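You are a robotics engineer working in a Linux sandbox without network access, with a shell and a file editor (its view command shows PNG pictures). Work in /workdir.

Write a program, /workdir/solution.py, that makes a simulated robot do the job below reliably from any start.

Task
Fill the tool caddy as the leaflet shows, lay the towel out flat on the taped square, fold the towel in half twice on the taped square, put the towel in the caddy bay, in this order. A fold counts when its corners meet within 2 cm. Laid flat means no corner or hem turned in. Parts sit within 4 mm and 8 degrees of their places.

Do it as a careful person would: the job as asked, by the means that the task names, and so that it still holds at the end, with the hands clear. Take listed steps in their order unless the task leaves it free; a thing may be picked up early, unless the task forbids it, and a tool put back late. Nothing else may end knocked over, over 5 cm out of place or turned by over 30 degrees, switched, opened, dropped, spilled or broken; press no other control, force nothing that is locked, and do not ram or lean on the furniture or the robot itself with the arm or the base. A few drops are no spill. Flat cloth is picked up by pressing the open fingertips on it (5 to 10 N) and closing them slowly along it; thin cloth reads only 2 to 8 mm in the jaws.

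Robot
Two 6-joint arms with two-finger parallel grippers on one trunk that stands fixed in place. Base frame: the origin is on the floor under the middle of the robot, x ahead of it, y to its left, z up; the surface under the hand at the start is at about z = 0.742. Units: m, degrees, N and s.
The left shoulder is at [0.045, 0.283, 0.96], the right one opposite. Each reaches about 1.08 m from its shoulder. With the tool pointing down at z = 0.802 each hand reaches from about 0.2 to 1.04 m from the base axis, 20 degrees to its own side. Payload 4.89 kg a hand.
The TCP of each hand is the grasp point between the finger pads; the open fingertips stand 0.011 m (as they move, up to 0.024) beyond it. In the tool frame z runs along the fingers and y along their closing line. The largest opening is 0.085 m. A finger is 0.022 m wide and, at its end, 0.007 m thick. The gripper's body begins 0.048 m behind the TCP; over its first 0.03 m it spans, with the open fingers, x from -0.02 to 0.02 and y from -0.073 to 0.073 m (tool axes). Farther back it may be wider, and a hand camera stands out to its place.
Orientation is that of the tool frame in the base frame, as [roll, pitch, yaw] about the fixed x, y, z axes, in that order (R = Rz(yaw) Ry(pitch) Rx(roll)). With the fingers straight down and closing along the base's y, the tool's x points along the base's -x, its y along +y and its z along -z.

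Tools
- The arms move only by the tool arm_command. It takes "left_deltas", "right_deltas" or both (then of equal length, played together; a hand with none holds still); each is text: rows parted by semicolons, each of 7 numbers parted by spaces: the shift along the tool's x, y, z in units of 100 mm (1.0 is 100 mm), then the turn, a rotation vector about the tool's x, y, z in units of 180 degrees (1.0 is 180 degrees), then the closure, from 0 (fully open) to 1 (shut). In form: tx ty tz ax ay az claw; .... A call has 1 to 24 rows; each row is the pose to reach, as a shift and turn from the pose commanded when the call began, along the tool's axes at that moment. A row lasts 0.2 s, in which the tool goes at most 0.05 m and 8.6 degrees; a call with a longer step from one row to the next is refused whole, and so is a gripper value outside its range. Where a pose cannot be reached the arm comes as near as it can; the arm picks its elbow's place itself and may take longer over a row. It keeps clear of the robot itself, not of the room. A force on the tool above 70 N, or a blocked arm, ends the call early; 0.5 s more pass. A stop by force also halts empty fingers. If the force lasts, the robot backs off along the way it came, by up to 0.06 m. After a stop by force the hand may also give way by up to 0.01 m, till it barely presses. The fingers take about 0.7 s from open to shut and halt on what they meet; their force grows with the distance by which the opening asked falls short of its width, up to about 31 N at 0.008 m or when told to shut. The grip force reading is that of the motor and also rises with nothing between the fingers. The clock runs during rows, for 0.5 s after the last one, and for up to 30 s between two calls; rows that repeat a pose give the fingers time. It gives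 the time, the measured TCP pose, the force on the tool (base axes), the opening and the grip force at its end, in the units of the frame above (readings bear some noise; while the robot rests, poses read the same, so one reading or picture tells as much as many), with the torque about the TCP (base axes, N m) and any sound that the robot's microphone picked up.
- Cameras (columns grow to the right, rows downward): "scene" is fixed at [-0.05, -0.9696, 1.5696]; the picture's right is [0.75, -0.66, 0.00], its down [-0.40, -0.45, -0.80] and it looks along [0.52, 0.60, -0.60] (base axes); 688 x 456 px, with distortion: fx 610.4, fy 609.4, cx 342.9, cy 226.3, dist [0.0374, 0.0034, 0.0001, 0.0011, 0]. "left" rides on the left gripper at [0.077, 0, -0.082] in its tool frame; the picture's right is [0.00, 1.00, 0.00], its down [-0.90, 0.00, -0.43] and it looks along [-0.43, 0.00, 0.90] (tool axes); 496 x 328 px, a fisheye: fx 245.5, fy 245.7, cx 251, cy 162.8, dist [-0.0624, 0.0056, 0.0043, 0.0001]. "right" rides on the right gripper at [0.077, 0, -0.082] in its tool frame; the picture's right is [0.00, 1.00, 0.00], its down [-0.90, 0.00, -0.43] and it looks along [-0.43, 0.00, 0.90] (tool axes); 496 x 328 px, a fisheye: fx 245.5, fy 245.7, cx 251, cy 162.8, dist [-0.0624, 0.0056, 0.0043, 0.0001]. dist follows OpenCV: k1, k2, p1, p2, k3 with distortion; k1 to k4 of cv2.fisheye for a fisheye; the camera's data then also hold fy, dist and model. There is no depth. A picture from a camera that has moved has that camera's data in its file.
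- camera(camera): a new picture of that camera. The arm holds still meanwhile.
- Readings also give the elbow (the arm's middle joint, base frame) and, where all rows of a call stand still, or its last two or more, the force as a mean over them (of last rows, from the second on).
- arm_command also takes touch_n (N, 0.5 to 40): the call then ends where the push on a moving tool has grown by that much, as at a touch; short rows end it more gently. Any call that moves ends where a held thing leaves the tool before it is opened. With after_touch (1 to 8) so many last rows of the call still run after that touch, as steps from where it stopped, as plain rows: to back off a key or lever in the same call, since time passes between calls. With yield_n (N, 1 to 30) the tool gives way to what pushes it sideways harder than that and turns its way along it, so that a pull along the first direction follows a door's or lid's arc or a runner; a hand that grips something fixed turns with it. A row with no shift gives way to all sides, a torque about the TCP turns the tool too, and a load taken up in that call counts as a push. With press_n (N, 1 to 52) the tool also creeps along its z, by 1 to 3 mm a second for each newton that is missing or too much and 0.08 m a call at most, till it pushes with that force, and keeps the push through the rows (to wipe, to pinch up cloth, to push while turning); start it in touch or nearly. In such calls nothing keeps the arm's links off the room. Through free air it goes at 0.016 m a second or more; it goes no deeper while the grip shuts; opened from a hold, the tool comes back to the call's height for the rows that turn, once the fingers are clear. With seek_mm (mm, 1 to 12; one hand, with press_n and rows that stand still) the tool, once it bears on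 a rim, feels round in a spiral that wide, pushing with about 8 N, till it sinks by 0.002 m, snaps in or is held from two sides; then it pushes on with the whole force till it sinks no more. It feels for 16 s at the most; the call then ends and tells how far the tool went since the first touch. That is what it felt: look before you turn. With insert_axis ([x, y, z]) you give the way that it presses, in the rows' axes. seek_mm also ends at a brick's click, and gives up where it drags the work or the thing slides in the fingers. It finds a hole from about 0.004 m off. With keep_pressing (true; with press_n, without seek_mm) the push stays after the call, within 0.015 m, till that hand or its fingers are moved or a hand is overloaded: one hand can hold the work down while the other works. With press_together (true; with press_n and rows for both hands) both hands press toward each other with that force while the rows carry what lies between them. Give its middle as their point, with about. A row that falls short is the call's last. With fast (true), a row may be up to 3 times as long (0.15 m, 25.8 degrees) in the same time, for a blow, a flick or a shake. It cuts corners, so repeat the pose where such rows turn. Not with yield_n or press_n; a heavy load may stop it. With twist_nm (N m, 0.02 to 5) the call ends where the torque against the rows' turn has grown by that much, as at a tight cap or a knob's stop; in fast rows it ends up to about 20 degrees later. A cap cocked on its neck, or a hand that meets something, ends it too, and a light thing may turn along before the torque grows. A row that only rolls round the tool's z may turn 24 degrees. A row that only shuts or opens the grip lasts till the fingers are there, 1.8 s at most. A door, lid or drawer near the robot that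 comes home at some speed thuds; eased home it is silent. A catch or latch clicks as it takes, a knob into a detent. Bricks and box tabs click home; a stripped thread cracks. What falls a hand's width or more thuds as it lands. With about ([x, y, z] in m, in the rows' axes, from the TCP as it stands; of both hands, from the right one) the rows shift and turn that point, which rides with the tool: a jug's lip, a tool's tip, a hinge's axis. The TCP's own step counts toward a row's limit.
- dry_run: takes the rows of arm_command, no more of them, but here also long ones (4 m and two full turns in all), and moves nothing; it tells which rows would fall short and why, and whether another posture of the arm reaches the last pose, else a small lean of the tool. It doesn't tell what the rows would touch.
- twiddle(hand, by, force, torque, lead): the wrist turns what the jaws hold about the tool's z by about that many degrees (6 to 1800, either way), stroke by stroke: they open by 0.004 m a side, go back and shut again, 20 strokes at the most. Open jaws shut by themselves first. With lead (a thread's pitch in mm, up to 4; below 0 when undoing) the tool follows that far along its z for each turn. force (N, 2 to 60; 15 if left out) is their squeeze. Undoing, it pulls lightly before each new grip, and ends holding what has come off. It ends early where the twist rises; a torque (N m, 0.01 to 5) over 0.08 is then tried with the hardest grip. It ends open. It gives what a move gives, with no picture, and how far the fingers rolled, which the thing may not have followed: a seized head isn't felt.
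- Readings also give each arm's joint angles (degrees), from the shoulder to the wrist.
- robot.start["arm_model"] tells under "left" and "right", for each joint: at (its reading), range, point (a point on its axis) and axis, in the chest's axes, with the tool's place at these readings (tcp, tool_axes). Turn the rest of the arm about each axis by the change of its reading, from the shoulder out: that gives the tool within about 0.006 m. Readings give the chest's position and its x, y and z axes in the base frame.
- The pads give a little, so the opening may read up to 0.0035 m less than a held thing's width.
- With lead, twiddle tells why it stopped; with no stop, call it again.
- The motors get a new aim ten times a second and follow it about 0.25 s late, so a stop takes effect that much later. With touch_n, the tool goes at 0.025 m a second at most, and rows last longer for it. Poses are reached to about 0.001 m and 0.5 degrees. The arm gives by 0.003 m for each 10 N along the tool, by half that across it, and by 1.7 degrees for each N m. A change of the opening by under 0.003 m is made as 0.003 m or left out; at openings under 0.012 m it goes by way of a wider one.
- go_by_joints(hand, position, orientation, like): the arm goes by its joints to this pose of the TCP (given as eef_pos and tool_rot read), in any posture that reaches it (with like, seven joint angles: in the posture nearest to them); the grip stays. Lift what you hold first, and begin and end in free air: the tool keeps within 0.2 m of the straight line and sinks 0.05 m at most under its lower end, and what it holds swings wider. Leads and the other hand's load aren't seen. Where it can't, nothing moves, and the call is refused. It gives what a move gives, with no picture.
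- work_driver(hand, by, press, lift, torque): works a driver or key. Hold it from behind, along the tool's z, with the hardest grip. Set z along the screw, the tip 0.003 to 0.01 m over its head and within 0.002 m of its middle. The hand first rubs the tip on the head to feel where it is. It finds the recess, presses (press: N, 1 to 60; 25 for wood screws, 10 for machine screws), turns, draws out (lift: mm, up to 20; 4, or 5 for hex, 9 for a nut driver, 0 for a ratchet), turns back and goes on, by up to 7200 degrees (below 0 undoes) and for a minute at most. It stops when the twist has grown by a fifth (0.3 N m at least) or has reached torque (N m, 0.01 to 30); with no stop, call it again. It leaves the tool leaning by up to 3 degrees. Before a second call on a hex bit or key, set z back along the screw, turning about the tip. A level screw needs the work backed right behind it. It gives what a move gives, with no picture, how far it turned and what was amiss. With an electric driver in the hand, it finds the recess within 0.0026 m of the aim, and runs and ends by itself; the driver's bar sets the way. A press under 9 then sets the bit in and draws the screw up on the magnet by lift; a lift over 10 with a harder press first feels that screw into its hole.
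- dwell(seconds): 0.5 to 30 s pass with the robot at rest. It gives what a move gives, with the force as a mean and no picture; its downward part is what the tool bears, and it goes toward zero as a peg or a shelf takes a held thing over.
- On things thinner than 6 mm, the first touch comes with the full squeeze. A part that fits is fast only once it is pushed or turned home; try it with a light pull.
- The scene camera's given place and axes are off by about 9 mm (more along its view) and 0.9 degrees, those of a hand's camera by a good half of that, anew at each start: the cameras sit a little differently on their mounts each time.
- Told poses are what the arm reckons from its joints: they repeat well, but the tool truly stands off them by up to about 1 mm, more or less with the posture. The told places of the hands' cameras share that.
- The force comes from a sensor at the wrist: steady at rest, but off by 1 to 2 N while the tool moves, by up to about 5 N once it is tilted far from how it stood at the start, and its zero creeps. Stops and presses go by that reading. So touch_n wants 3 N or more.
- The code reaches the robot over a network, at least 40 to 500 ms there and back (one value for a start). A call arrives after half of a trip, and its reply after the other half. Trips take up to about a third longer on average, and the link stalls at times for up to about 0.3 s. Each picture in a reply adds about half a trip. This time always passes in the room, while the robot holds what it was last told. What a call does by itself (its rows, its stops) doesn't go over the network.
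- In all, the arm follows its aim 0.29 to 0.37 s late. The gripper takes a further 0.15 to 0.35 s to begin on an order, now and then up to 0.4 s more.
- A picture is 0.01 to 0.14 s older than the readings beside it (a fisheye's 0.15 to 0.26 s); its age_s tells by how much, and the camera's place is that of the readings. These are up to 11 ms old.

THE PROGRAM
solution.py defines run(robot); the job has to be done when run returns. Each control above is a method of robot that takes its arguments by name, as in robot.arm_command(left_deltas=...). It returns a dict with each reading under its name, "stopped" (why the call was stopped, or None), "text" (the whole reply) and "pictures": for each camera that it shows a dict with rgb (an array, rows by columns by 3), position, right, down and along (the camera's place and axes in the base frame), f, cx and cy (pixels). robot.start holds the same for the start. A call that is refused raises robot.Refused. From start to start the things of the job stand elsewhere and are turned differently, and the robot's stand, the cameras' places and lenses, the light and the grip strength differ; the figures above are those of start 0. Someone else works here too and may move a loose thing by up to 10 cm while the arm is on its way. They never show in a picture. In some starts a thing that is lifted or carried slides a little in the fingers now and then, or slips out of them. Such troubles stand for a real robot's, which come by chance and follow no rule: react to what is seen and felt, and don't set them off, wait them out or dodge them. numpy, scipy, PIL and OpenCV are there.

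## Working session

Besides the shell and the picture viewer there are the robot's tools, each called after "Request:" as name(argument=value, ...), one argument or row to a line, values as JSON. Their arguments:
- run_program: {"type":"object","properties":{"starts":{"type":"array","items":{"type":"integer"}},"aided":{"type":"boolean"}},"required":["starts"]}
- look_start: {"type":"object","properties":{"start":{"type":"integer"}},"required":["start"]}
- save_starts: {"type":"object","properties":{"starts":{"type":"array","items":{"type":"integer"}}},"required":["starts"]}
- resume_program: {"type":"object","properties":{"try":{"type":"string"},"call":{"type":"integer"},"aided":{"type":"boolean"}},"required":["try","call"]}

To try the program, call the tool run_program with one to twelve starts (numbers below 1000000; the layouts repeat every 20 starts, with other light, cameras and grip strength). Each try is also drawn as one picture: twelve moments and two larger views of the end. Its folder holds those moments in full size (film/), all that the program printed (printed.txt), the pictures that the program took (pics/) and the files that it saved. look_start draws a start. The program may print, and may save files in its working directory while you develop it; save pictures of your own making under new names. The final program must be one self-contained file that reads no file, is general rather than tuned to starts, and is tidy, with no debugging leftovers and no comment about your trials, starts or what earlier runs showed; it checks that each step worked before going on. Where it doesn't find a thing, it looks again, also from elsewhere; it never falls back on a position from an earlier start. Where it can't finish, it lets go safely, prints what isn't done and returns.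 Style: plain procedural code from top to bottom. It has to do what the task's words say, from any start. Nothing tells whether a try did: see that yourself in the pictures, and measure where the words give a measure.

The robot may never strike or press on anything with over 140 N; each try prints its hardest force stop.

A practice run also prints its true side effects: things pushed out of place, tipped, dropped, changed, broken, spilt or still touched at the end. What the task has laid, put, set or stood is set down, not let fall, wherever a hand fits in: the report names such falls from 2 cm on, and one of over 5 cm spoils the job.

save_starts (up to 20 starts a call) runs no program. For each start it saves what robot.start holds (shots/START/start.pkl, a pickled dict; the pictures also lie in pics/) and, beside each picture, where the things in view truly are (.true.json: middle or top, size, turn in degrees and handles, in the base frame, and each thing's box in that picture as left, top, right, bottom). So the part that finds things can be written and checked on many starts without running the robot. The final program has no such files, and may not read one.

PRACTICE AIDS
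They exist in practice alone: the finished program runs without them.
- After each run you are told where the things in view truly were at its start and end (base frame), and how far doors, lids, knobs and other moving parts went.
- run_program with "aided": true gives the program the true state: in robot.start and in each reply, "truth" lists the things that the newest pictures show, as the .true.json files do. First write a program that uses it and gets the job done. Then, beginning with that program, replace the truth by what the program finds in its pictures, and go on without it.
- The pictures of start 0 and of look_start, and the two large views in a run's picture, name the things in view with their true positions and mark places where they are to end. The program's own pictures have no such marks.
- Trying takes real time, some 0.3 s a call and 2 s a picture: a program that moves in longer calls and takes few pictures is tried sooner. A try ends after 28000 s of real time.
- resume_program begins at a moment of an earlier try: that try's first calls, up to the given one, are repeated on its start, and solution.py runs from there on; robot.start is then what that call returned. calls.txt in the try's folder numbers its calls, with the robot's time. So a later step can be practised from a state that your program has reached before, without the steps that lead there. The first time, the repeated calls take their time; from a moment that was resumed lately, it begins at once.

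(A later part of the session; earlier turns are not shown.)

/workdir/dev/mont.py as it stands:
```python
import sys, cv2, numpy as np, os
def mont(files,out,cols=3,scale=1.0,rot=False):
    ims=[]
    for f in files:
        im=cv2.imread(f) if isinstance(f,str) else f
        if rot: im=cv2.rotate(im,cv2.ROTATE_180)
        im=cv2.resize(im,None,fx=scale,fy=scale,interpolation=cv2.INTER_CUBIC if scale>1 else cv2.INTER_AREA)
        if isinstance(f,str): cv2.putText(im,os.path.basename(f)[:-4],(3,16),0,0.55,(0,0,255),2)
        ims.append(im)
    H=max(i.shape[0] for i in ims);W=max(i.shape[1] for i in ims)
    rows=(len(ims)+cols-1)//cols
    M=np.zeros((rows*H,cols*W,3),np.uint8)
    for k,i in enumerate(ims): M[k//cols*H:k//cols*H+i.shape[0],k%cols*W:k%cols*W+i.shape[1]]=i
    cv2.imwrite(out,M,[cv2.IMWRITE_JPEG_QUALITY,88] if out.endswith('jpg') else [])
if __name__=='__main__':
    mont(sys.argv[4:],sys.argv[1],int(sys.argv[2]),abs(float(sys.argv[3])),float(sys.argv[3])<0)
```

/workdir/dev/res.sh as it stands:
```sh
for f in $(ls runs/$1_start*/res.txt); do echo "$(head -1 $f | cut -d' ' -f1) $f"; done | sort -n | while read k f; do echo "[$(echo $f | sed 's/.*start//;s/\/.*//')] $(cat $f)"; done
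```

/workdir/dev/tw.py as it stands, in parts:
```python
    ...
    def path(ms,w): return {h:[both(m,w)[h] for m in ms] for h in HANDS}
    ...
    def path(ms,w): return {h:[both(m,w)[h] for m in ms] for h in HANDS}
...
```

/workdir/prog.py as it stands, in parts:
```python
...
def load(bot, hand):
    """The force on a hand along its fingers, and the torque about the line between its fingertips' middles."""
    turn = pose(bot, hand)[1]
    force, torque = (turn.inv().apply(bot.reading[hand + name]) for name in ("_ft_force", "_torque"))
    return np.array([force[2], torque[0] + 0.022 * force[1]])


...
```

Request:
run_program(
  starts=[121,125,128,129,130,131,133,134,136,137,138,139],
  aided=true,
)

```text
start 121: the program ran to its end; ended at 310 s after 203 calls; force stops 0; side effects: none; picture: runs/027_start121/film.png
truly, at the start (base frame, m): tool caddy middle [0.624, -0.077, 0.756], turned -93.0 degrees; agate mortar middle [0.478, -0.285, 0.761], turned -90.0 degrees; brass sieve middle [0.551, -0.285, 0.76], turned -90.0 degrees; agate pestle middle [0.609, -0.286, 0.783], turned -90.0 degrees; powder brush middle [0.66, -0.286, 0.797], turned -90.0 degrees; micro spatula middle [0.711, -0.286, 0.802], turned -90.0 degrees; towel middle [0.535, 0.241, 0.759], its own corners [[0.491, 0.153, 0.743], [0.51, 0.293, 0.751], [0.5, 0.406, 0.743], [0.678, 0.207, 0.743]], 36% lying open; taped square top [0.65, 0.31, 0.742], turned -90.0 degrees; caddy bay top [0.588, -0.075, 0.746], turned -93.0 degrees; white drying tray middle [0.591, -0.286, 0.754], turned -90.0 degrees; grinding kit leaflet middle [0.919, -0.188, 0.875], turned -88.0 degrees
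truly, at the end (base frame, m): tool caddy middle [0.624, -0.077, 0.756], turned -93.0 degrees; agate mortar middle [0.478, -0.285, 0.761], turned -90.0 degrees; brass sieve middle [0.551, -0.285, 0.76], turned -90.0 degrees; agate pestle middle [0.609, -0.286, 0.783], turned -90.0 degrees; powder brush middle [0.66, -0.286, 0.797], turned -90.0 degrees; micro spatula middle [0.711, -0.286, 0.802], turned -90.0 degrees; towel middle [0.711, 0.307, 0.744], its own corners [[0.531, 0.167, 0.743], [0.553, 0.442, 0.744], [0.888, 0.447, 0.743], [0.854, 0.189, 0.753]], 97% lying open; taped square top [0.65, 0.31, 0.742], turned -90.0 degrees; caddy bay top [0.588, -0.075, 0.746], turned -93.0 degrees; white drying tray middle [0.591, -0.286, 0.754], turned -90.0 degrees; grinding kit leaflet middle [0.919, -0.188, 0.875], turned -88.0 degrees

start 125: the program ran to its end; ended at 324 s after 207 calls; force stops 0; side effects: none; picture: runs/027_start125/film.png
truly, at the start (base frame, m): tool caddy middle [0.594, -0.176, 0.756], turned -94.0 degrees; agate mortar middle [0.485, -0.382, 0.761], turned -92.0 degrees; brass sieve middle [0.558, -0.384, 0.76], turned -92.0 degrees; agate pestle middle [0.616, -0.386, 0.783], turned -92.0 degrees; powder brush middle [0.667, -0.387, 0.797], turned -92.0 degrees; micro spatula middle [0.718, -0.389, 0.802], turned -92.0 degrees; towel middle [0.582, 0.112, 0.759], its own corners [[0.569, 0.025, 0.743], [0.506, 0.139, 0.769], [0.523, 0.265, 0.743], [0.676, 0.093, 0.743]], 33% lying open; taped square top [0.65, 0.21, 0.742], turned -90.0 degrees; caddy bay top [0.557, -0.173, 0.746], turned -94.0 degrees; white drying tray middle [0.598, -0.385, 0.754], turned -92.0 degrees; grinding kit leaflet middle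 [0.917, -0.289, 0.875], turned -76.0 degrees
truly, at the end (base frame, m): tool caddy middle [0.594, -0.176, 0.756], turned -94.0 degrees; agate mortar middle [0.485, -0.382, 0.761], turned -92.0 degrees; brass sieve middle [0.558, -0.384, 0.76], turned -92.0 degrees; agate pestle middle [0.616, -0.386, 0.783], turned -92.0 degrees; powder brush middle [0.667, -0.387, 0.797], turned -92.0 degrees; micro spatula middle [0.718, -0.389, 0.802], turned -92.0 degrees; towel middle [0.732, 0.21, 0.743], its own corners [[0.556, 0.066, 0.745], [0.583, 0.33, 0.743], [0.904, 0.355, 0.743], [0.902, 0.068, 0.743]], 97% lying open; taped square top [0.65, 0.21, 0.742], turned -90.0 degrees; caddy bay top [0.557, -0.173, 0.746], turned -94.0 degrees; white drying tray middle [0.598, -0.385, 0.754], turned -92.0 degrees; grinding kit leaflet middle [0.917, -0.289, 0.875], turned -76.0 degrees

start 128: the program ran to its end; ended at 312 s after 207 calls; force stops 0; side effects: none; picture: runs/027_start128/film.png
truly, at the start (base frame, m): tool caddy middle [0.516, -0.174, 0.756], turned -87.0 degrees; agate mortar middle [0.438, -0.381, 0.761], turned -89.0 degrees; brass sieve middle [0.511, -0.379, 0.76], turned -89.0 degrees; agate pestle middle [0.569, -0.378, 0.783], turned -89.0 degrees; powder brush middle [0.62, -0.377, 0.797], turned -89.0 degrees; micro spatula middle [0.671, -0.376, 0.802], turned -89.0 degrees; towel middle [0.495, 0.176, 0.76], its own corners [[0.464, 0.114, 0.743], [0.463, 0.233, 0.757], [0.476, 0.326, 0.743], [0.606, 0.122, 0.744]], 31% lying open; taped square top [0.6, 0.21, 0.742], turned -90.0 degrees; caddy bay top [0.479, -0.176, 0.746], turned -87.0 degrees; white drying tray middle [0.551, -0.379, 0.754], turned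 -89.0 degrees; grinding kit leaflet middle [0.862, -0.204, 0.875], turned -97.0 degrees
truly, at the end (base frame, m): tool caddy middle [0.516, -0.174, 0.756], turned -87.0 degrees; agate mortar middle [0.438, -0.381, 0.761], turned -89.0 degrees; brass sieve middle [0.511, -0.379, 0.76], turned -89.0 degrees; agate pestle middle [0.569, -0.378, 0.783], turned -89.0 degrees; powder brush middle [0.62, -0.377, 0.797], turned -89.0 degrees; micro spatula middle [0.671, -0.376, 0.802], turned -89.0 degrees; towel middle [0.64, 0.202, 0.743], its own corners [[0.467, 0.059, 0.751], [0.475, 0.338, 0.751], [0.81, 0.346, 0.743], [0.794, 0.075, 0.751]], 96% lying open; taped square top [0.6, 0.21, 0.742], turned -90.0 degrees; caddy bay top [0.479, -0.176, 0.746], turned -87.0 degrees; grinding kit leaflet middle [0.864, -0.208, 0.875], turned -97.0 degrees; white drying tray middle [0.551, -0.379, 0.754], turned -89.0 degrees

start 129: the program ran to its end; ended at 355 s after 223 calls; force stops 0; side effects: none; picture: runs/027_start129/film.png
truly, at the start (base frame, m): tool caddy middle [0.519, -0.186, 0.756], turned -90.0 degrees; agate mortar middle [0.377, -0.375, 0.761], turned -90.0 degrees; brass sieve middle [0.45, -0.375, 0.76], turned -90.0 degrees; agate pestle middle [0.508, -0.375, 0.783], turned -90.0 degrees; powder brush middle [0.559, -0.375, 0.797], turned -90.0 degrees; micro spatula middle [0.61, -0.375, 0.802], turned -90.0 degrees; towel middle [0.508, 0.109, 0.759], its own corners [[0.457, 0.019, 0.743], [0.424, 0.132, 0.746], [0.51, 0.277, 0.743], [0.615, 0.04, 0.743]], 35% lying open; taped square top [0.55, 0.21, 0.742], turned -90.0 degrees; caddy bay top [0.482, -0.186, 0.746], turned -90.0 degrees; grinding kit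 leaflet middle [0.831, -0.22, 0.875], turned -77.0 degrees; white drying tray middle [0.49, -0.375, 0.754], turned -90.0 degrees
truly, at the end (base frame, m): tool caddy middle [0.519, -0.186, 0.756], turned -90.0 degrees; agate mortar middle [0.377, -0.375, 0.761], turned -90.0 degrees; brass sieve middle [0.45, -0.375, 0.76], turned -90.0 degrees; agate pestle middle [0.508, -0.375, 0.783], turned -90.0 degrees; powder brush middle [0.559, -0.375, 0.797], turned -90.0 degrees; micro spatula middle [0.61, -0.375, 0.802], turned -90.0 degrees; towel middle [0.599, 0.17, 0.744], its own corners [[0.423, 0.036, 0.747], [0.442, 0.305, 0.743], [0.777, 0.313, 0.743], [0.746, 0.049, 0.747]], 97% lying open; taped square top [0.55, 0.21, 0.742], turned -90.0 degrees; caddy bay top [0.482, -0.186, 0.746], turned -90.0 degrees; grinding kit leaflet middle [0.831, -0.22, 0.875], turned -77.0 degrees; white drying tray middle [0.49, -0.375, 0.754], turned -90.0 degrees

start 130: the program ran to its end; ended at 325 s after 197 calls; force stops 0; side effects: none; picture: runs/027_start130/film.png
truly, at the start (base frame, m): tool caddy middle [0.629, -0.278, 0.756], turned -94.0 degrees; agate mortar middle [0.527, -0.475, 0.761], turned -90.0 degrees; brass sieve middle [0.6, -0.475, 0.76], turned -90.0 degrees; agate pestle middle [0.658, -0.475, 0.783], turned -90.0 degrees; powder brush middle [0.709, -0.475, 0.797], turned -90.0 degrees; micro spatula middle [0.76, -0.475, 0.802], turned -90.0 degrees; towel middle [0.677, 0.07, 0.758], its own corners [[0.62, 0.022, 0.743], [0.6, 0.106, 0.754], [0.714, 0.229, 0.743], [0.776, -0.017, 0.743]], 36% lying open; taped square top [0.7, 0.11, 0.742], turned -90.0 degrees; caddy bay top [0.593, -0.275, 0.746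], turned -94.0 degrees; white drying tray middle [0.64, -0.475, 0.754], turned -90.0 degrees; grinding kit leaflet middle [0.972, -0.339, 0.875], turned -87.0 degrees
truly, at the end (base frame, m): tool caddy middle [0.629, -0.278, 0.756], turned -94.0 degrees; agate mortar middle [0.527, -0.475, 0.761], turned -90.0 degrees; brass sieve middle [0.6, -0.475, 0.76], turned -90.0 degrees; agate pestle middle [0.658, -0.475, 0.783], turned -90.0 degrees; powder brush middle [0.709, -0.475, 0.797], turned -90.0 degrees; micro spatula middle [0.76, -0.475, 0.802], turned -90.0 degrees; towel middle [0.749, 0.1, 0.743], its own corners [[0.571, -0.045, 0.743], [0.592, 0.227, 0.759], [0.924, 0.244, 0.754], [0.914, -0.034, 0.743]], 98% lying open; taped square top [0.7, 0.11, 0.742], turned -90.0 degrees; caddy bay top [0.593, -0.275, 0.746], turned -94.0 degrees; grinding kit leaflet middle [0.972, -0.339, 0.875], turned -87.0 degrees; white drying tray middle [0.64, -0.475, 0.754], turned -90.0 degrees

start 131: the program ran to its end; ended at 378 s after 225 calls; force stops 0; side effects: none; picture: runs/027_start131/film.png
truly, at the start (base frame, m): tool caddy middle [0.515, -0.129, 0.756], turned -91.0 degrees; agate mortar middle [0.427, -0.325, 0.761], turned -90.0 degrees; brass sieve middle [0.5, -0.325, 0.76], turned -90.0 degrees; agate pestle middle [0.558, -0.325, 0.783], turned -90.0 degrees; powder brush middle [0.609, -0.325, 0.797], turned -90.0 degrees; micro spatula middle [0.66, -0.325, 0.802], turned -90.0 degrees; towel middle [0.481, 0.194, 0.756], its own corners [[0.422, 0.122, 0.743], [0.408, 0.22, 0.743], [0.466, 0.35, 0.743], [0.635, 0.174, 0.744]], 37% lying open; taped square top [0.6, 0.26, 0.742], turned -90.0 degrees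; caddy bay top [0.479, -0.128, 0.746], turned -91.0 degrees; white drying tray middle [0.54, -0.325, 0.754], turned -90.0 degrees; grinding kit leaflet middle [0.865, -0.227, 0.875], turned -89.0 degrees
truly, at the end (base frame, m): tool caddy middle [0.515, -0.129, 0.756], turned -91.0 degrees; agate mortar middle [0.427, -0.325, 0.761], turned -90.0 degrees; brass sieve middle [0.5, -0.325, 0.76], turned -90.0 degrees; agate pestle middle [0.558, -0.325, 0.783], turned -90.0 degrees; powder brush middle [0.609, -0.325, 0.797], turned -90.0 degrees; micro spatula middle [0.66, -0.325, 0.802], turned -90.0 degrees; towel middle [0.593, 0.244, 0.743], its own corners [[0.415, 0.098, 0.743], [0.446, 0.36, 0.743], [0.769, 0.39, 0.746], [0.758, 0.11, 0.748]], 98% lying open; taped square top [0.6, 0.26, 0.742], turned -90.0 degrees; caddy bay top [0.479, -0.128, 0.746], turned -91.0 degrees; white drying tray middle [0.54, -0.325, 0.754], turned -90.0 degrees; grinding kit leaflet middle [0.865, -0.227, 0.875], turned -89.0 degrees

start 133: the program ran to its end; ended at 333 s after 208 calls; force stops 0; side effects: none; picture: runs/027_start133/film.png
truly, at the start (base frame, m): tool caddy middle [0.474, -0.273, 0.756], turned -83.0 degrees; agate mortar middle [0.377, -0.475, 0.761], turned -90.0 degrees; brass sieve middle [0.45, -0.475, 0.76], turned -90.0 degrees; agate pestle middle [0.508, -0.475, 0.783], turned -90.0 degrees; powder brush middle [0.559, -0.475, 0.797], turned -90.0 degrees; micro spatula middle [0.61, -0.475, 0.802], turned -90.0 degrees; towel middle [0.453, 0.022, 0.758], its own corners [[0.393, -0.031, 0.743], [0.412, 0.093, 0.767], [0.476, 0.177, 0.743], [0.557, -0.067, 0.743]], 34% lying open; taped square top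 [0.55, 0.11, 0.742], turned -90.0 degrees; caddy bay top [0.438, -0.277, 0.746], turned -83.0 degrees; white drying tray middle [0.49, -0.475, 0.754], turned -90.0 degrees; grinding kit leaflet middle [0.802, -0.348, 0.875], turned -94.0 degrees
truly, at the end (base frame, m): tool caddy middle [0.474, -0.273, 0.756], turned -83.0 degrees; agate mortar middle [0.377, -0.475, 0.761], turned -90.0 degrees; brass sieve middle [0.45, -0.475, 0.76], turned -90.0 degrees; agate pestle middle [0.508, -0.475, 0.783], turned -90.0 degrees; powder brush middle [0.559, -0.475, 0.797], turned -90.0 degrees; micro spatula middle [0.61, -0.475, 0.802], turned -90.0 degrees; towel middle [0.572, 0.139, 0.743], its own corners [[0.394, -0.001, 0.743], [0.414, 0.275, 0.743], [0.751, 0.281, 0.747], [0.732, 0.005, 0.743]], 98% lying open; taped square top [0.55, 0.11, 0.742], turned -90.0 degrees; caddy bay top [0.438, -0.277, 0.746], turned -83.0 degrees; white drying tray middle [0.49, -0.475, 0.754], turned -90.0 degrees; grinding kit leaflet middle [0.802, -0.348, 0.875], turned -94.0 degrees

start 134: the program ran to its end; ended at 73 s after 43 calls; force stops 0; side effects: none; picture: runs/027_start134/film.png
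truly, at the start (base frame, m): tool caddy middle [0.587, -0.17, 0.756], turned -87.0 degrees; agate mortar middle [0.475, -0.381, 0.761], turned -86.0 degrees; brass sieve middle [0.548, -0.375, 0.76], turned -86.0 degrees; agate pestle middle [0.606, -0.371, 0.783], turned -86.0 degrees; powder brush middle [0.656, -0.367, 0.797], turned -86.0 degrees; micro spatula middle [0.707, -0.363, 0.802], turned -86.0 degrees; towel middle [0.594, 0.152, 0.758], its own corners [[0.543, 0.095, 0.743], [0.514, 0.178, 0.744], [0.6, 0.307, 0.743], [0.693, 0.071, 0.743]], 32% lying open; taped square top [0.65, 0.21, 0.742], turned -90.0 degrees; caddy bay top [0.55, -0.172, 0.746], turned -87.0 degrees; grinding kit leaflet middle [0.915, -0.261, 0.875], turned -79.0 degrees; white drying tray middle [0.588, -0.372, 0.754], turned -86.0 degrees
truly, at the end (base frame, m): tool caddy middle [0.587, -0.17, 0.756], turned -87.0 degrees; agate mortar middle [0.475, -0.381, 0.761], turned -86.0 degrees; brass sieve middle [0.548, -0.375, 0.76], turned -86.0 degrees; agate pestle middle [0.606, -0.371, 0.783], turned -86.0 degrees; powder brush middle [0.656, -0.367, 0.797], turned -86.0 degrees; micro spatula middle [0.707, -0.363, 0.802], turned -86.0 degrees; towel middle [0.627, 0.055, 0.756], its own corners [[0.491, 0.108, 0.743], [0.566, 0.058, 0.743], [0.636, 0.029, 0.743], [0.817, 0.038, 0.747]], 33% lying open; taped square top [0.65, 0.21, 0.742], turned -90.0 degrees; caddy bay top [0.55, -0.172, 0.746], turned -87.0 degrees; white drying tray middle [0.588, -0.372, 0.754], turned -86.0 degrees

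start 136: the program ran to its end; ended at 325 s after 207 calls; force stops 0; side effects: none; picture: runs/027_start136/film.png
truly, at the start (base frame, m): tool caddy middle [0.556, -0.236, 0.756], turned -92.0 degrees; agate mortar middle [0.427, -0.425, 0.761], turned -90.0 degrees; brass sieve middle [0.5, -0.425, 0.76], turned -90.0 degrees; agate pestle middle [0.558, -0.425, 0.783], turned -90.0 degrees; powder brush middle [0.609, -0.425, 0.797], turned -90.0 degrees; micro spatula middle [0.66, -0.425, 0.802], turned -90.0 degrees; towel middle [0.538, 0.105, 0.761], its own corners [[0.503, 0.056, 0.743], [0.475, 0.144, 0.763], [0.528, 0.254, 0.743], [0.649, 0.052, 0.743]], 31% lying open; taped square top [0.6, 0.16, 0.742], turned -90.0 degrees; caddy bay top [0.52, -0.235, 0.746], turned -92.0 degrees; white drying tray middle [0.54, -0.425, 0.754], turned -90.0 degrees; grinding kit leaflet middle [0.88, -0.246, 0.875], turned -75.0 degrees
truly, at the end (base frame, m): tool caddy middle [0.556, -0.236, 0.756], turned -92.0 degrees; agate mortar middle [0.427, -0.425, 0.761], turned -90.0 degrees; brass sieve middle [0.5, -0.425, 0.76], turned -90.0 degrees; agate pestle middle [0.558, -0.425, 0.783], turned -90.0 degrees; powder brush middle [0.609, -0.425, 0.797], turned -90.0 degrees; micro spatula middle [0.66, -0.425, 0.802], turned -90.0 degrees; towel middle [0.591, 0.134, 0.743], its own corners [[0.414, -0.004, 0.743], [0.429, 0.276, 0.75], [0.773, 0.274, 0.743], [0.751, -0.005, 0.753]], 99% lying open; taped square top [0.6, 0.16, 0.742], turned -90.0 degrees; caddy bay top [0.52, -0.235, 0.746], turned -92.0 degrees; grinding kit leaflet middle [0.881, -0.259, 0.875], turned -74.0 degrees; white drying tray middle [0.54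, -0.425, 0.754], turned -90.0 degrees

start 137: the program ran to its end; ended at 351 s after 212 calls; force stops 0; side effects: none; picture: runs/027_start137/film.png
truly, at the start (base frame, m): tool caddy middle [0.656, -0.13, 0.756], turned -86.0 degrees; agate mortar middle [0.527, -0.325, 0.761], turned -90.0 degrees; brass sieve middle [0.6, -0.325, 0.76], turned -90.0 degrees; agate pestle middle [0.658, -0.325, 0.783], turned -90.0 degrees; powder brush middle [0.709, -0.325, 0.797], turned -90.0 degrees; micro spatula middle [0.76, -0.325, 0.802], turned -90.0 degrees; towel middle [0.584, 0.196, 0.758], its own corners [[0.53, 0.137, 0.743], [0.538, 0.246, 0.762], [0.601, 0.358, 0.743], [0.66, 0.127, 0.743]], 32% lying open; taped square top [0.7, 0.26, 0.742], turned -90.0 degrees; caddy bay top [0.62, -0.132, 0.746], turned -86.0 degrees; white drying tray middle [0.64, -0.325, 0.754], turned -90.0 degrees
truly, at the end (base frame, m): tool caddy middle [0.656, -0.13, 0.756], turned -86.0 degrees; agate mortar middle [0.527, -0.325, 0.761], turned -90.0 degrees; brass sieve middle [0.6, -0.325, 0.76], turned -90.0 degrees; agate pestle middle [0.658, -0.325, 0.783], turned -90.0 degrees; powder brush middle [0.709, -0.325, 0.797], turned -90.0 degrees; micro spatula middle [0.76, -0.325, 0.802], turned -90.0 degrees; towel middle [0.709, 0.266, 0.743], its own corners [[0.523, 0.134, 0.743], [0.566, 0.391, 0.743], [0.893, 0.405, 0.745], [0.868, 0.119, 0.743]], 98% lying open; taped square top [0.7, 0.26, 0.742], turned -90.0 degrees; caddy bay top [0.62, -0.132, 0.746], turned -86.0 degrees; grinding kit leaflet middle [0.998, -0.183, 0.875], turned -104.0 degrees; white drying tray middle [0.64, -0.325, 0.754], turned -90.0 degrees

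start 138: the program ran to its end; ended at 350 s after 216 calls; force stops 1, the hardest at 70 N; side effects: none; picture: runs/027_start138/film.png
truly, at the start (base frame, m): tool caddy middle [0.602, -0.076, 0.756], turned -89.0 degrees; agate mortar middle [0.48, -0.279, 0.761], turned -91.0 degrees; brass sieve middle [0.553, -0.28, 0.76], turned -91.0 degrees; agate pestle middle [0.611, -0.281, 0.783], turned -91.0 degrees; powder brush middle [0.662, -0.282, 0.797], turned -91.0 degrees; micro spatula middle [0.713, -0.282, 0.802], turned -91.0 degrees; towel middle [0.532, 0.275, 0.758], its own corners [[0.473, 0.214, 0.743], [0.475, 0.334, 0.756], [0.536, 0.43, 0.743], [0.63, 0.195, 0.743]], 33% lying open; taped square top [0.65, 0.31, 0.742], turned -90.0 degrees; caddy bay top [0.566, -0.077, 0.746], turned -89.0 degrees; white drying tray middle [0.593, -0.281, 0.754], turned -91.0 degrees; grinding kit leaflet middle [0.928, -0.083, 0.875], turned -99.0 degrees
truly, at the end (base frame, m): tool caddy middle [0.602, -0.076, 0.756], turned -89.0 degrees; agate mortar middle [0.48, -0.279, 0.761], turned -91.0 degrees; brass sieve middle [0.553, -0.28, 0.76], turned -91.0 degrees; agate pestle middle [0.611, -0.281, 0.783], turned -91.0 degrees; powder brush middle [0.662, -0.282, 0.797], turned -91.0 degrees; micro spatula middle [0.713, -0.282, 0.802], turned -91.0 degrees; towel middle [0.68, 0.293, 0.743], its own corners [[0.513, 0.138, 0.743], [0.512, 0.416, 0.743], [0.849, 0.441, 0.751], [0.846, 0.169, 0.743]], 98% lying open; taped square top [0.65, 0.31, 0.742], turned -90.0 degrees; caddy bay top [0.566, -0.077, 0.746], turned -89.0 degrees; grinding kit leaflet middle [0.928, -0.083, 0.875], turned -99.0 degrees; white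 drying tray middle [0.593, -0.281, 0.754], turned -91.0 degrees

start 139: the program ran to its end; ended at 375 s after 202 calls; force stops 0; side effects: none; picture: runs/027_start139/film.png
truly, at the start (base frame, m): tool caddy middle [0.563, -0.135, 0.756], turned -90.0 degrees; agate mortar middle [0.477, -0.325, 0.761], turned -90.0 degrees; brass sieve middle [0.55, -0.325, 0.76], turned -90.0 degrees; agate pestle middle [0.608, -0.325, 0.783], turned -90.0 degrees; powder brush middle [0.659, -0.325, 0.797], turned -90.0 degrees; micro spatula middle [0.71, -0.325, 0.802], turned -90.0 degrees; towel middle [0.624, 0.205, 0.759], its own corners [[0.56, 0.149, 0.743], [0.554, 0.249, 0.76], [0.66, 0.366, 0.743], [0.717, 0.119, 0.743]], 35% lying open; taped square top [0.65, 0.26, 0.742], turned -90.0 degrees; caddy bay top [0.527, -0.135, 0.746], turned -90.0 degrees; white drying tray middle [0.59, -0.325, 0.754], turned -90.0 degrees; grinding kit leaflet middle [0.923, -0.193, 0.875], turned -70.0 degrees
truly, at the end (base frame, m): tool caddy middle [0.563, -0.135, 0.756], turned -90.0 degrees; agate mortar middle [0.477, -0.325, 0.761], turned -90.0 degrees; brass sieve middle [0.55, -0.325, 0.76], turned -90.0 degrees; agate pestle middle [0.608, -0.325, 0.783], turned -90.0 degrees; powder brush middle [0.659, -0.325, 0.797], turned -90.0 degrees; micro spatula middle [0.71, -0.325, 0.802], turned -90.0 degrees; towel middle [0.641, 0.278, 0.743], its own corners [[0.464, 0.141, 0.755], [0.479, 0.415, 0.744], [0.819, 0.417, 0.753], [0.789, 0.16, 0.743]], 97% lying open; taped square top [0.65, 0.26, 0.742], turned -90.0 degrees; caddy bay top [0.527, -0.135, 0.746], turned -90.0 degrees; white drying tray middle [0.59, -0.325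, 0.754], turned -90.0 degrees; grinding kit leaflet middle [0.923, -0.193, 0.875], turned -70.0 degrees
```

```bash
cd /workdir; bash dev/res.sh 027 | paste - - | cut -c1-150; python3 - <<'E'
import json,glob,numpy as np
R=[json.loads(l) for f in glob.glob('runs/027_*/rec.jsonl') for l in open(f)]
m=lambda v:int(round(1000*v))
print(len(R))
for mode in sorted({r['mode'] for r in R}):
    print(mode)
    for b in (0.03,0.037,0.045):
        print('  ',b,' | '.join('c%d%s g%.1f e%d,%d,%d s%d>%d'%(r['i'],'*' if r['n']<2 else '',1000*r['g2'],*map(m,r['end']),m(0.4545-r['before'][0]),m(0.4545-r['diag'])) for r in sorted(R,key=lambda r:(r['i']%2,r['n'])) if r['mode']==mode and r['bite']==b))
E
```

```text
[133] 0	lay drop35 01:289 12:349 23:284 03:349 z[1,1,2,1] open 0.99 top 10
[139] 1	lay drop20 01:289 12:353 23:282 03:345 z[2,1,3,1] open 0.99 top 13
[137] 2	lay touch 01:291 12:347 23:282 03:340 z[1,1,8,1] open 0.97 top 13
[131] 3	lay touchpat 01:290 12:347 23:282 03:345 z[1,1,5,9] open 0.97 top 9
[129] 4	lay drop50 01:293 12:350 23:270 03:334 z[1,1,1,1] open 0.98 top 10
[130] 5	lay back 01:288 12:336 23:278 03:326 z[1,4,5,1] open 0.93 top 16
[125] 6	lay drop35pat 01:289 12:348 23:282 03:349 z[2,1,7,1] open 0.98 top 11
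[121] 7	lay drop35 01:291 12:349 23:278 03:347 z[1,1,1,1] open 0.98 top 10
[136] 8	lay drop20 01:290 12:350 23:283 03:346 z[2,1,2,1] open 0.98 top 11
[128] 9	lay touch 01:291 12:344 23:279 03:339 z[1,1,16,7] open 0.97 top 16
[134] 10	lay touchpat 01:90 12:75 23:181 03:333 z[1,1,1,5] open 0.33 top 38
[138] 11	lay drop50 01:288 12:349 23:271 03:341 z[2,1,10,1] open 0.98 top 16
132
back
   0.03 c2 g1.5 e40,-2,1 s4>10 | c1 g2.4 e38,0,6 s33>33 | c3 g1.9 e26,-1,1 s49>50
   0.037 c0* g1.5 e36,-3,1 s-8>-1 | c1* g2.3 e12,-2,1 s11>36 | c3 g2.0 e30,1,1 s22>28 | c1 g2.4 e24,3,1 s22>35 | c1 g2.8 e34,1,1 s51>56 | c3 g2.9 e35,2,5 s45>57
   0.045 c0* g2.0 e36,3,1 s-8>5 | c2 g2.4 e47,1,10 s-1>11 | c0 g2.5 e46,-1,4 s-7>9 | c2 g2.0 e45,0,11 s5>7 | c3 g2.8 e34,0,1 s21>38 | c3 g3.2 e22,0,1 s62>76
drop20
   0.03 c0* g0.7 e15,1,1 s-9>-2 | c2 g1.5 e33,2,11 s-6>0 | c0 g2.0 e45,2,1 s3>5 | c3 g3.2 e34,-2,1 s33>35 | c1 g3.1 e33,-2,1 s41>48 | c3 g2.5 e39,-1,7 s30>20 | c1 g2.4 e26,1,1 s45>53 | c3 g2.4 e47,0,11 s39>27
   0.037 c2 g2.1 e55,1,1 s2>2 | c0 g1.6 e64,-4,1 s9>10 | c2 g2.1 e56,2,12 s4>-2 | c3 g2.4 e40,-1,1 s41>33 | c1 g3.2 e35,-2,3 s41>31
   0.045 c1* g2.4 e41,3,1 s20>25 | c1 g3.3 e44,0,1 s41>48 | c3 g2.3 e49,-1,1 s55>53 | c1 g2.8 e31,-3,1 s45>73 | c3 g2.0 e38,1,1 s37>37
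drop35
   0.03 c1* g2.0 e26,-3,1 s15>17 | c1 g2.4 e37,-1,7 s37>29 | c3 g2.4 e50,0,1 s33>34 | c1 g3.2 e48,-1,1 s50>55
   0.037 c0* g1.6 e24,0,8 s-7>-5 | c2 g1.7 e40,2,12 s-3>4 | c1* g2.1 e32,-3,1 s19>23 | c3 g2.5 e39,0,6 s22>20 | c1 g2.7 e40,0,9 s27>30 | c3 g1.9 e50,-1,1 s35>30 | c3 g2.8 e41,-1,11 s56>61
   0.045 c2 g0.0 e27,2,4 s1>16 | c0 g2.8 e51,-1,1 s1>0 | c2 g2.1 e52,0,1 s9>5 | c3 g2.4 e32,-2,1 s48>55 | c1 g2.3 e51,-1,1 s33>29
drop35pat
   0.03 c0* g1.1 e32,1,7 s-8>-8 | c1* g1.8 e40,-1,1 s17>17 | c3 g2.4 e44,0,1 s19>20 | c1 g2.5 e47,-1,1 s23>30 | c3 g2.0 e33,-2,1 s32>28 | c3 g2.4 e21,-2,1 s36>45 | c1 g2.4 e48,-1,7 s39>39 | c3 g2.4 e35,-3,1 s37>40
   0.037 c2 g2.1 e61,5,1 s-5>-3 | c0 g2.1 e44,0,1 s7>4 | c2 g1.9 e57,2,5 s0>-3 | c3 g2.7 e39,-1,11 s29>31 | c1 g2.7 e62,-6,1 s50>41 | c3 g2.8 e43,-2,1 s31>37
   0.045 c1 g3.1 e29,-2,1 s50>55 | c3 g2.5 e47,-1,6 s47>45 | c1 g2.9 e34,-2,1 s35>37
drop50
   0.03 c2 g1.5 e41,1,1 s-8>-7 | c0 g1.9 e59,0,1 s-2>-5 | c2 g2.0 e60,6,7 s5>2 | c3 g2.4 e44,-2,1 s19>34 | c1 g2.4 e36,-2,1 s33>38 | c3 g2.3 e34,-2,1 s48>47 | c3 g3.1 e59,-3,1 s53>39
   0.037 c0 g2.4 e54,-1,1 s5>3 | c2 g1.6 e35,-2,7 s10>1 | c1 g2.9 e56,0,1 s63>57 | c3 g2.4 e21,-3,1 s31>50
   0.045 c0* g1.9 e45,0,1 s-7>-3 | c1* g2.4 e36,-6,6 s35>30 | c1 g3.2 e57,0,1 s16>25 | c3 g2.4 e51,-3,9 s48>50 | c1 g3.1 e44,-3,1 s53>56 | c3 g2.8 e52,-1,6 s73>55
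stroke
   0.03 c2 g1.8 e28,3,1 s-3>3 | c0 g2.1 e34,-2,4 s-4>1 | c2 g1.9 e36,1,3 s-5>-4 | c3 g2.4 e49,-2,9 s38>39
   0.037 c2 g2.4 e36,-4,8 s3>3 | c1* g2.0 e26,0,1 s15>19 | c1 g2.8 e41,0,1 s70>49 | c3 g3.2 e64,-1,1 s57>55 | c1 g2.8 e67,0,1 s50>47
   0.045 c0* g2.1 e38,-1,1 s-4>0 | c1* g2.4 e39,0,8 s14>17 | c3 g1.9 e62,-3,1 s22>18 | c1 g2.1 e27,0,1 s41>46 | c3 g2.0 e29,-3,1 s25>37 | c1 g3.3 e51,0,1 s50>37 | c3 g2.3 e67,-2,1 s56>42
touch
   0.03 c0 g2.1 e35,0,9 s0>4 | c2 g2.1 e43,1,1 s1>3 | c1 g2.4 e15,-3,1 s41>49
   0.037 c0* g1.7 e30,-4,1 s-9>-1 | c1* g2.5 e29,0,1 s16>20 | c3 g2.8 e38,1,5 s49>51 | c1 g2.9 e37,0,1 s55>45 | c3 g2.4 e19,0,1 s47>53
   0.045 c0* g1.2 e30,6,3 s-9>5 | c2 g1.9 e40,-1,7 s-5>-2 | c0 g2.0 e40,-1,14 s-2>5 | c1* g2.4 e12,-1,1 s27>45 | c3 g2.4 e47,0,1 s29>26 | c1 g2.8 e23,1,1 s37>62 | c3 g3.2 e10,0,1 s46>74 | c3 g2.4 e33,-2,9 s37>41
touchpat
   0.03 c0* g1.5 e21,0,8 s-11>-5 | c1* g2.5 e27,0,1 s31>30 | c1 g2.3 e32,1,5 s33>32 | c1 g2.0 e20,-2,1 s32>36 | c3 g2.0 e29,1,24 s29>39 | c1 g2.7 e31,0,17 s34>37 | c3 g1.9 e30,-3,1 s55>48
   0.037 c0* g2.1 e29,-1,8 s-3>4 | c2 g1.9 e46,2,4 s-1>0 | c0 g1.9 e40,-2,1 s-2>0 | c3 g2.3 e47,0,1 s38>39 | c1 g2.4 e36,0,9 s33>31 | c3 g2.4 e38,3,1 s30>32
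   0.045 c2 g2.0 e39,3,6 s1>8 | c2 g2.1 e49,1,1 s0>4 | c1 g2.5 e14,1,1 s25>47 | c3 g2.0 e30,0,1 s29>35
```

```bash
cd /workdir; python3 - <<'E'
import sys; sys.path.insert(0,'dev')
from off import *
import json
ims=[]
for st in (133,139,131,129,125,121):
    R=[json.loads(l) for l in open(f'runs/027_start{st}/rec.jsonl')]
    for n in range(4):
        d=load(f'027_start{st}',f'held{n}')[0]; r=R[n]
        im=d['pic']['rgb'][::-1,::-1,::-1][95:205,185:305].copy(); im=cv2.resize(im,None,fx=1.65,fy=1.65,interpolation=cv2.INTER_CUBIC)
        cv2.putText(im,'%d c%d b%.0f %s'%(st,r['i'],1000*r['bite'],np.round(np.array(r['held'])*1000).astype(int).tolist()),(1,175),0,0.38,(255,0,0),1); ims.append(im)
ims=[ims[s*4+n] for n in range(4) for s in range(6)]
mont(ims,'v/a.png',6,1)
R=[json.loads(l) for f in glob.glob('runs/027_*/rec.jsonl') for l in open(f)]
for n in (0,1):
    for b in (0.03,0.037,0.045): print(n,b,[(np.round(np.array(r['held'])*1000).astype(int).tolist(),round(1000*r['g2'],1)) for r in R if r['n']==n and r['bite']==b])
E
grep -B3 -A3 stopped runs/027_start138/log.txt | grep -v touch_n | cut -c1-260 | tail -12; grep -E 'spread|pinch|press_ev' runs/027_start134/log.txt | cut -c1-330
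```

```text
0 0.03 [([0, 0, 1], 2.5), ([0, -1, 0], 2.0), ([0, 0, 0], 1.8)]
0 0.037 [([0, 1, 0], 2.0), ([0, 1, 1], 2.5), ([1, -2, 0], 2.3), ([1, 1, 1], 2.1)]
0 0.045 [([0, 0, -1], 2.4), ([0, -5, 6], 2.4), ([0, 3, 8], 2.4), ([1, 2, 10], 2.4)]
1 0.03 [([1, 1, 1], 1.1), ([-1, 0, 2], 1.5), ([15, 1, -46], 0.7)]
1 0.037 [([0, 0, 0], 1.7), ([0, -1, 1], 1.5), ([0, 0, 2], 1.6), ([0, 1, 4], 2.1)]
1 0.045 [([1, 0, 0], 2.0), ([0, 0, 1], 2.1), ([0, 0, 1], 1.9), ([8, 8, -14], 1.2)]
 25   39.2  113 spread             l [0.5395,0.4205,1.1262] F[-0.3,0.4,-0.4] gap 0.0020 g29 | r [0.5373,0.1998,1.126] F[0.2,-0.3,-0.8] gap 0.0024 g29  
 27   45.4  144 spread             l [0.7982,0.429,0.787] F[-0.2,-0.1,0.9] gap 0.0020 g29 | r [0.7945,0.1865,0.7878] F[-0.1,0.1,0.2] gap 0.0024 g29  
 28   46.5  151 other              l [0.7978,0.4291,0.816] F[-0.1,0.2,-0.2] gap 0.0020 g29 | r [0.7933,0.1862,0.8155] F[0.2,0.3,-0.8] gap 0.0024 g29  
 29   47.5  156 release            l [0.8016,0.4329,0.8164] F[-0.2,-0.5,0.5] gap 0.0020 g29 | r [0.7978,0.1827,0.8179] F[-0.1,1.1,-0.4] gap 0.0024 g28  
--
106  178.6  451 job                l [0.5327,0.4059,0.8128] F[-0.5,0.3,-0.4] gap 0.0027 g29  
107   pic 17 left held4
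108  179.8  456 release            l [0.5285,0.4086,0.8013] F[0.1,0.4,0.7] gap 0.0031 g29  
109  181.0  460 release            l [0.5159,0.4198,0.799] F[-0.4,0.8,0.7] gap 0.0405 g2  ['stops so far: 1, the hardest at 70 N', 'stopped in row 3 (left hand): the force on the tool passed its limit at 70 N (the readings are from after the stop); the command
110  183.2  462 release            l [0.5028,0.431,0.7675] F[-0.2,0.0,0.4] gap 0.0452 g0  ['stops so far: 1, the hardest at 70 N']
111  184.4  465 release            l [0.503,0.431,0.7652] F[-1.0,0.4,2.2] T[-0.08,-0.13,0.01] R[179.9,0.1,-130.1] gap 0.0452 g0 {'press_n': 5} ['stops so far: 1, the hardest at 70 N']
112  185.8  468 release            l [0.5024,0.4309,0.8248] F[0.0,0.2,-0.3] gap 0.0452 g0  ['stops so far: 1, the hardest at 70 N']
 19   27.4   49 pinch              l [0.6043,0.2981,0.7653] F[-0.6,-0.8,1.1] gap 0.0563 g0 | r [0.687,0.0786,0.7645] F[0.0,-0.2,0.0] gap 0.0563 g0  
 20   28.8   55 press_evenly       l [0.6046,0.2977,0.7627] F[-1.8,-1.0,7.2] T[-0.13,-0.19,0.0] R[-179.6,0.0,-155.0] gap 0.0568 g1 | r [0.6868,0.0786,0.7626] F[0.1,0.7,8.1] T[0.2,0.23,0.01] R[179.6,0.3,-139.9] gap 0.0568 g2 {'press_n': 7} 
 21   30.1   62 press_evenly       l [0.6044,0.2982,0.7625] F[-2.0,-1.0,7.6] T[-0.17,-0.26,0.0] R[-179.2,0.1,-155.0] gap 0.0568 g2 | r [0.687,0.0785,0.7625] F[0.7,0.3,6.1] T[0.19,0.15,-0.01] R[179.3,0.0,-139.9] gap 0.0568 g1 {'press_n': 7} 
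 22   31.5   69 press_evenly       l [0.6042,0.2984,0.7623] F[-2.4,-1.6,8.5] T[0.01,-0.18,0.05] R[-178.8,0.1,-155.1] gap 0.0568 g1 | r [0.6872,0.0781,0.7624] F[0.6,0.6,5.7] T[0.12,0.07,0.02] R[178.8,0.1,-139.9] gap 0.0563 g0 {'press_n': 7} 
 23   32.9   76 press_evenly       l [0.604,0.2989,0.7627] F[-3.1,-1.0,7.4] T[0.27,0.0,0.05] R[-177.8,0.1,-155.1] gap 0.0568 g2 | r [0.6876,0.0779,0.7626] F[-0.4,-1.7,8.2] T[-0.23,-0.1,-0.02] R[177.8,0.0,-140.0] gap 0.0568 g2 {'press_n': 7} 
 24   34.3   81 press_evenly       l [0.604,0.2989,0.7627] F[-3.1,-0.8,7.7] T[0.25,0.0,0.05] R[-177.8,0.1,-155.1] gap 0.0568 g2 | r [0.6874,0.0781,0.7626] F[-0.3,-1.4,7.8] T[-0.23,-0.09,-0.01] R[177.8,0.0,-140.0] gap 0.0568 g2 {'press_n': 7} 
 25   35.7   86 press_evenly       l [0.6042,0.2988,0.7624] F[-1.9,-1.9,7.7] T[0.22,-0.08,0.06] R[-178.4,-0.1,-155.1] gap 0.0568 g2 | r [0.6876,0.078,0.7623] F[-0.2,-0.9,5.6] T[-0.1,0.01,-0.01] R[178.5,0.1,-140.1] gap 0.0568 g1 {'press_n': 7} 
 26   37.1   92 press_evenly       l [0.6044,0.2984,0.7624] F[-1.3,-2.1,7.6] T[-0.02,-0.16,-0.01] R[-179.1,0.0,-155.1] gap 0.0568 g2 | r [0.6876,0.078,0.7622] F[-0.2,-1.7,7.4] T[-0.14,0.04,-0.01] R[178.6,0.1,-140.1] gap 0.0568 g1 {'press_n': 7} 
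 27   40.2  111 pinch              l [0.6166,0.273,0.7675] F[-1.0,1.5,6.8] T[-0.02,-0.04,0.02] R[-179.6,-0.1,-155.2] gap 0.0013 g24 | r [0.6697,0.0994,0.7671] F[1.4,-1.6,6.8] T[0.08,0.07,0.0] R[178.0,0.3,-140.1] gap 0.0019 g39 {'press_n': 7} 
 28   41.6  122 spread             l [0.6156,0.2725,0.8326] F[-0.7,-1.1,-0.3] gap 0.0013 g25 | r [0.6686,0.1005,0.8314] F[0.2,0.0,-0.3] gap 0.0019 g39  
 29   44.2  140 spread             l [0.5392,0.3185,1.1251] F[-0.9,-0.6,-0.4] gap 0.0000 g11 | r [0.5391,0.0997,1.1252] F[0.3,0.0,-1.2] gap 0.0024 g38  ['stopped in row 10 (left hand): the held thing left the tool; the commanded pose is now the measured one']
 30   47.1  154 spread             l [0.5389,0.364,1.1256] F[-0.1,-0.8,0.8] gap 0.0000 g10 | r [0.5392,0.0537,1.1262] F[-0.2,-0.2,-0.7] gap 0.0024 g39 {'touch_n': 3.5} 
 31   51.5  183 spread             l [0.7978,0.3558,0.7869] F[-0.4,-0.9,0.2] gap 0.0000 g10 | r [0.7984,0.0599,0.7876] F[-0.2,-0.2,-0.5] gap 0.0024 g39  
```

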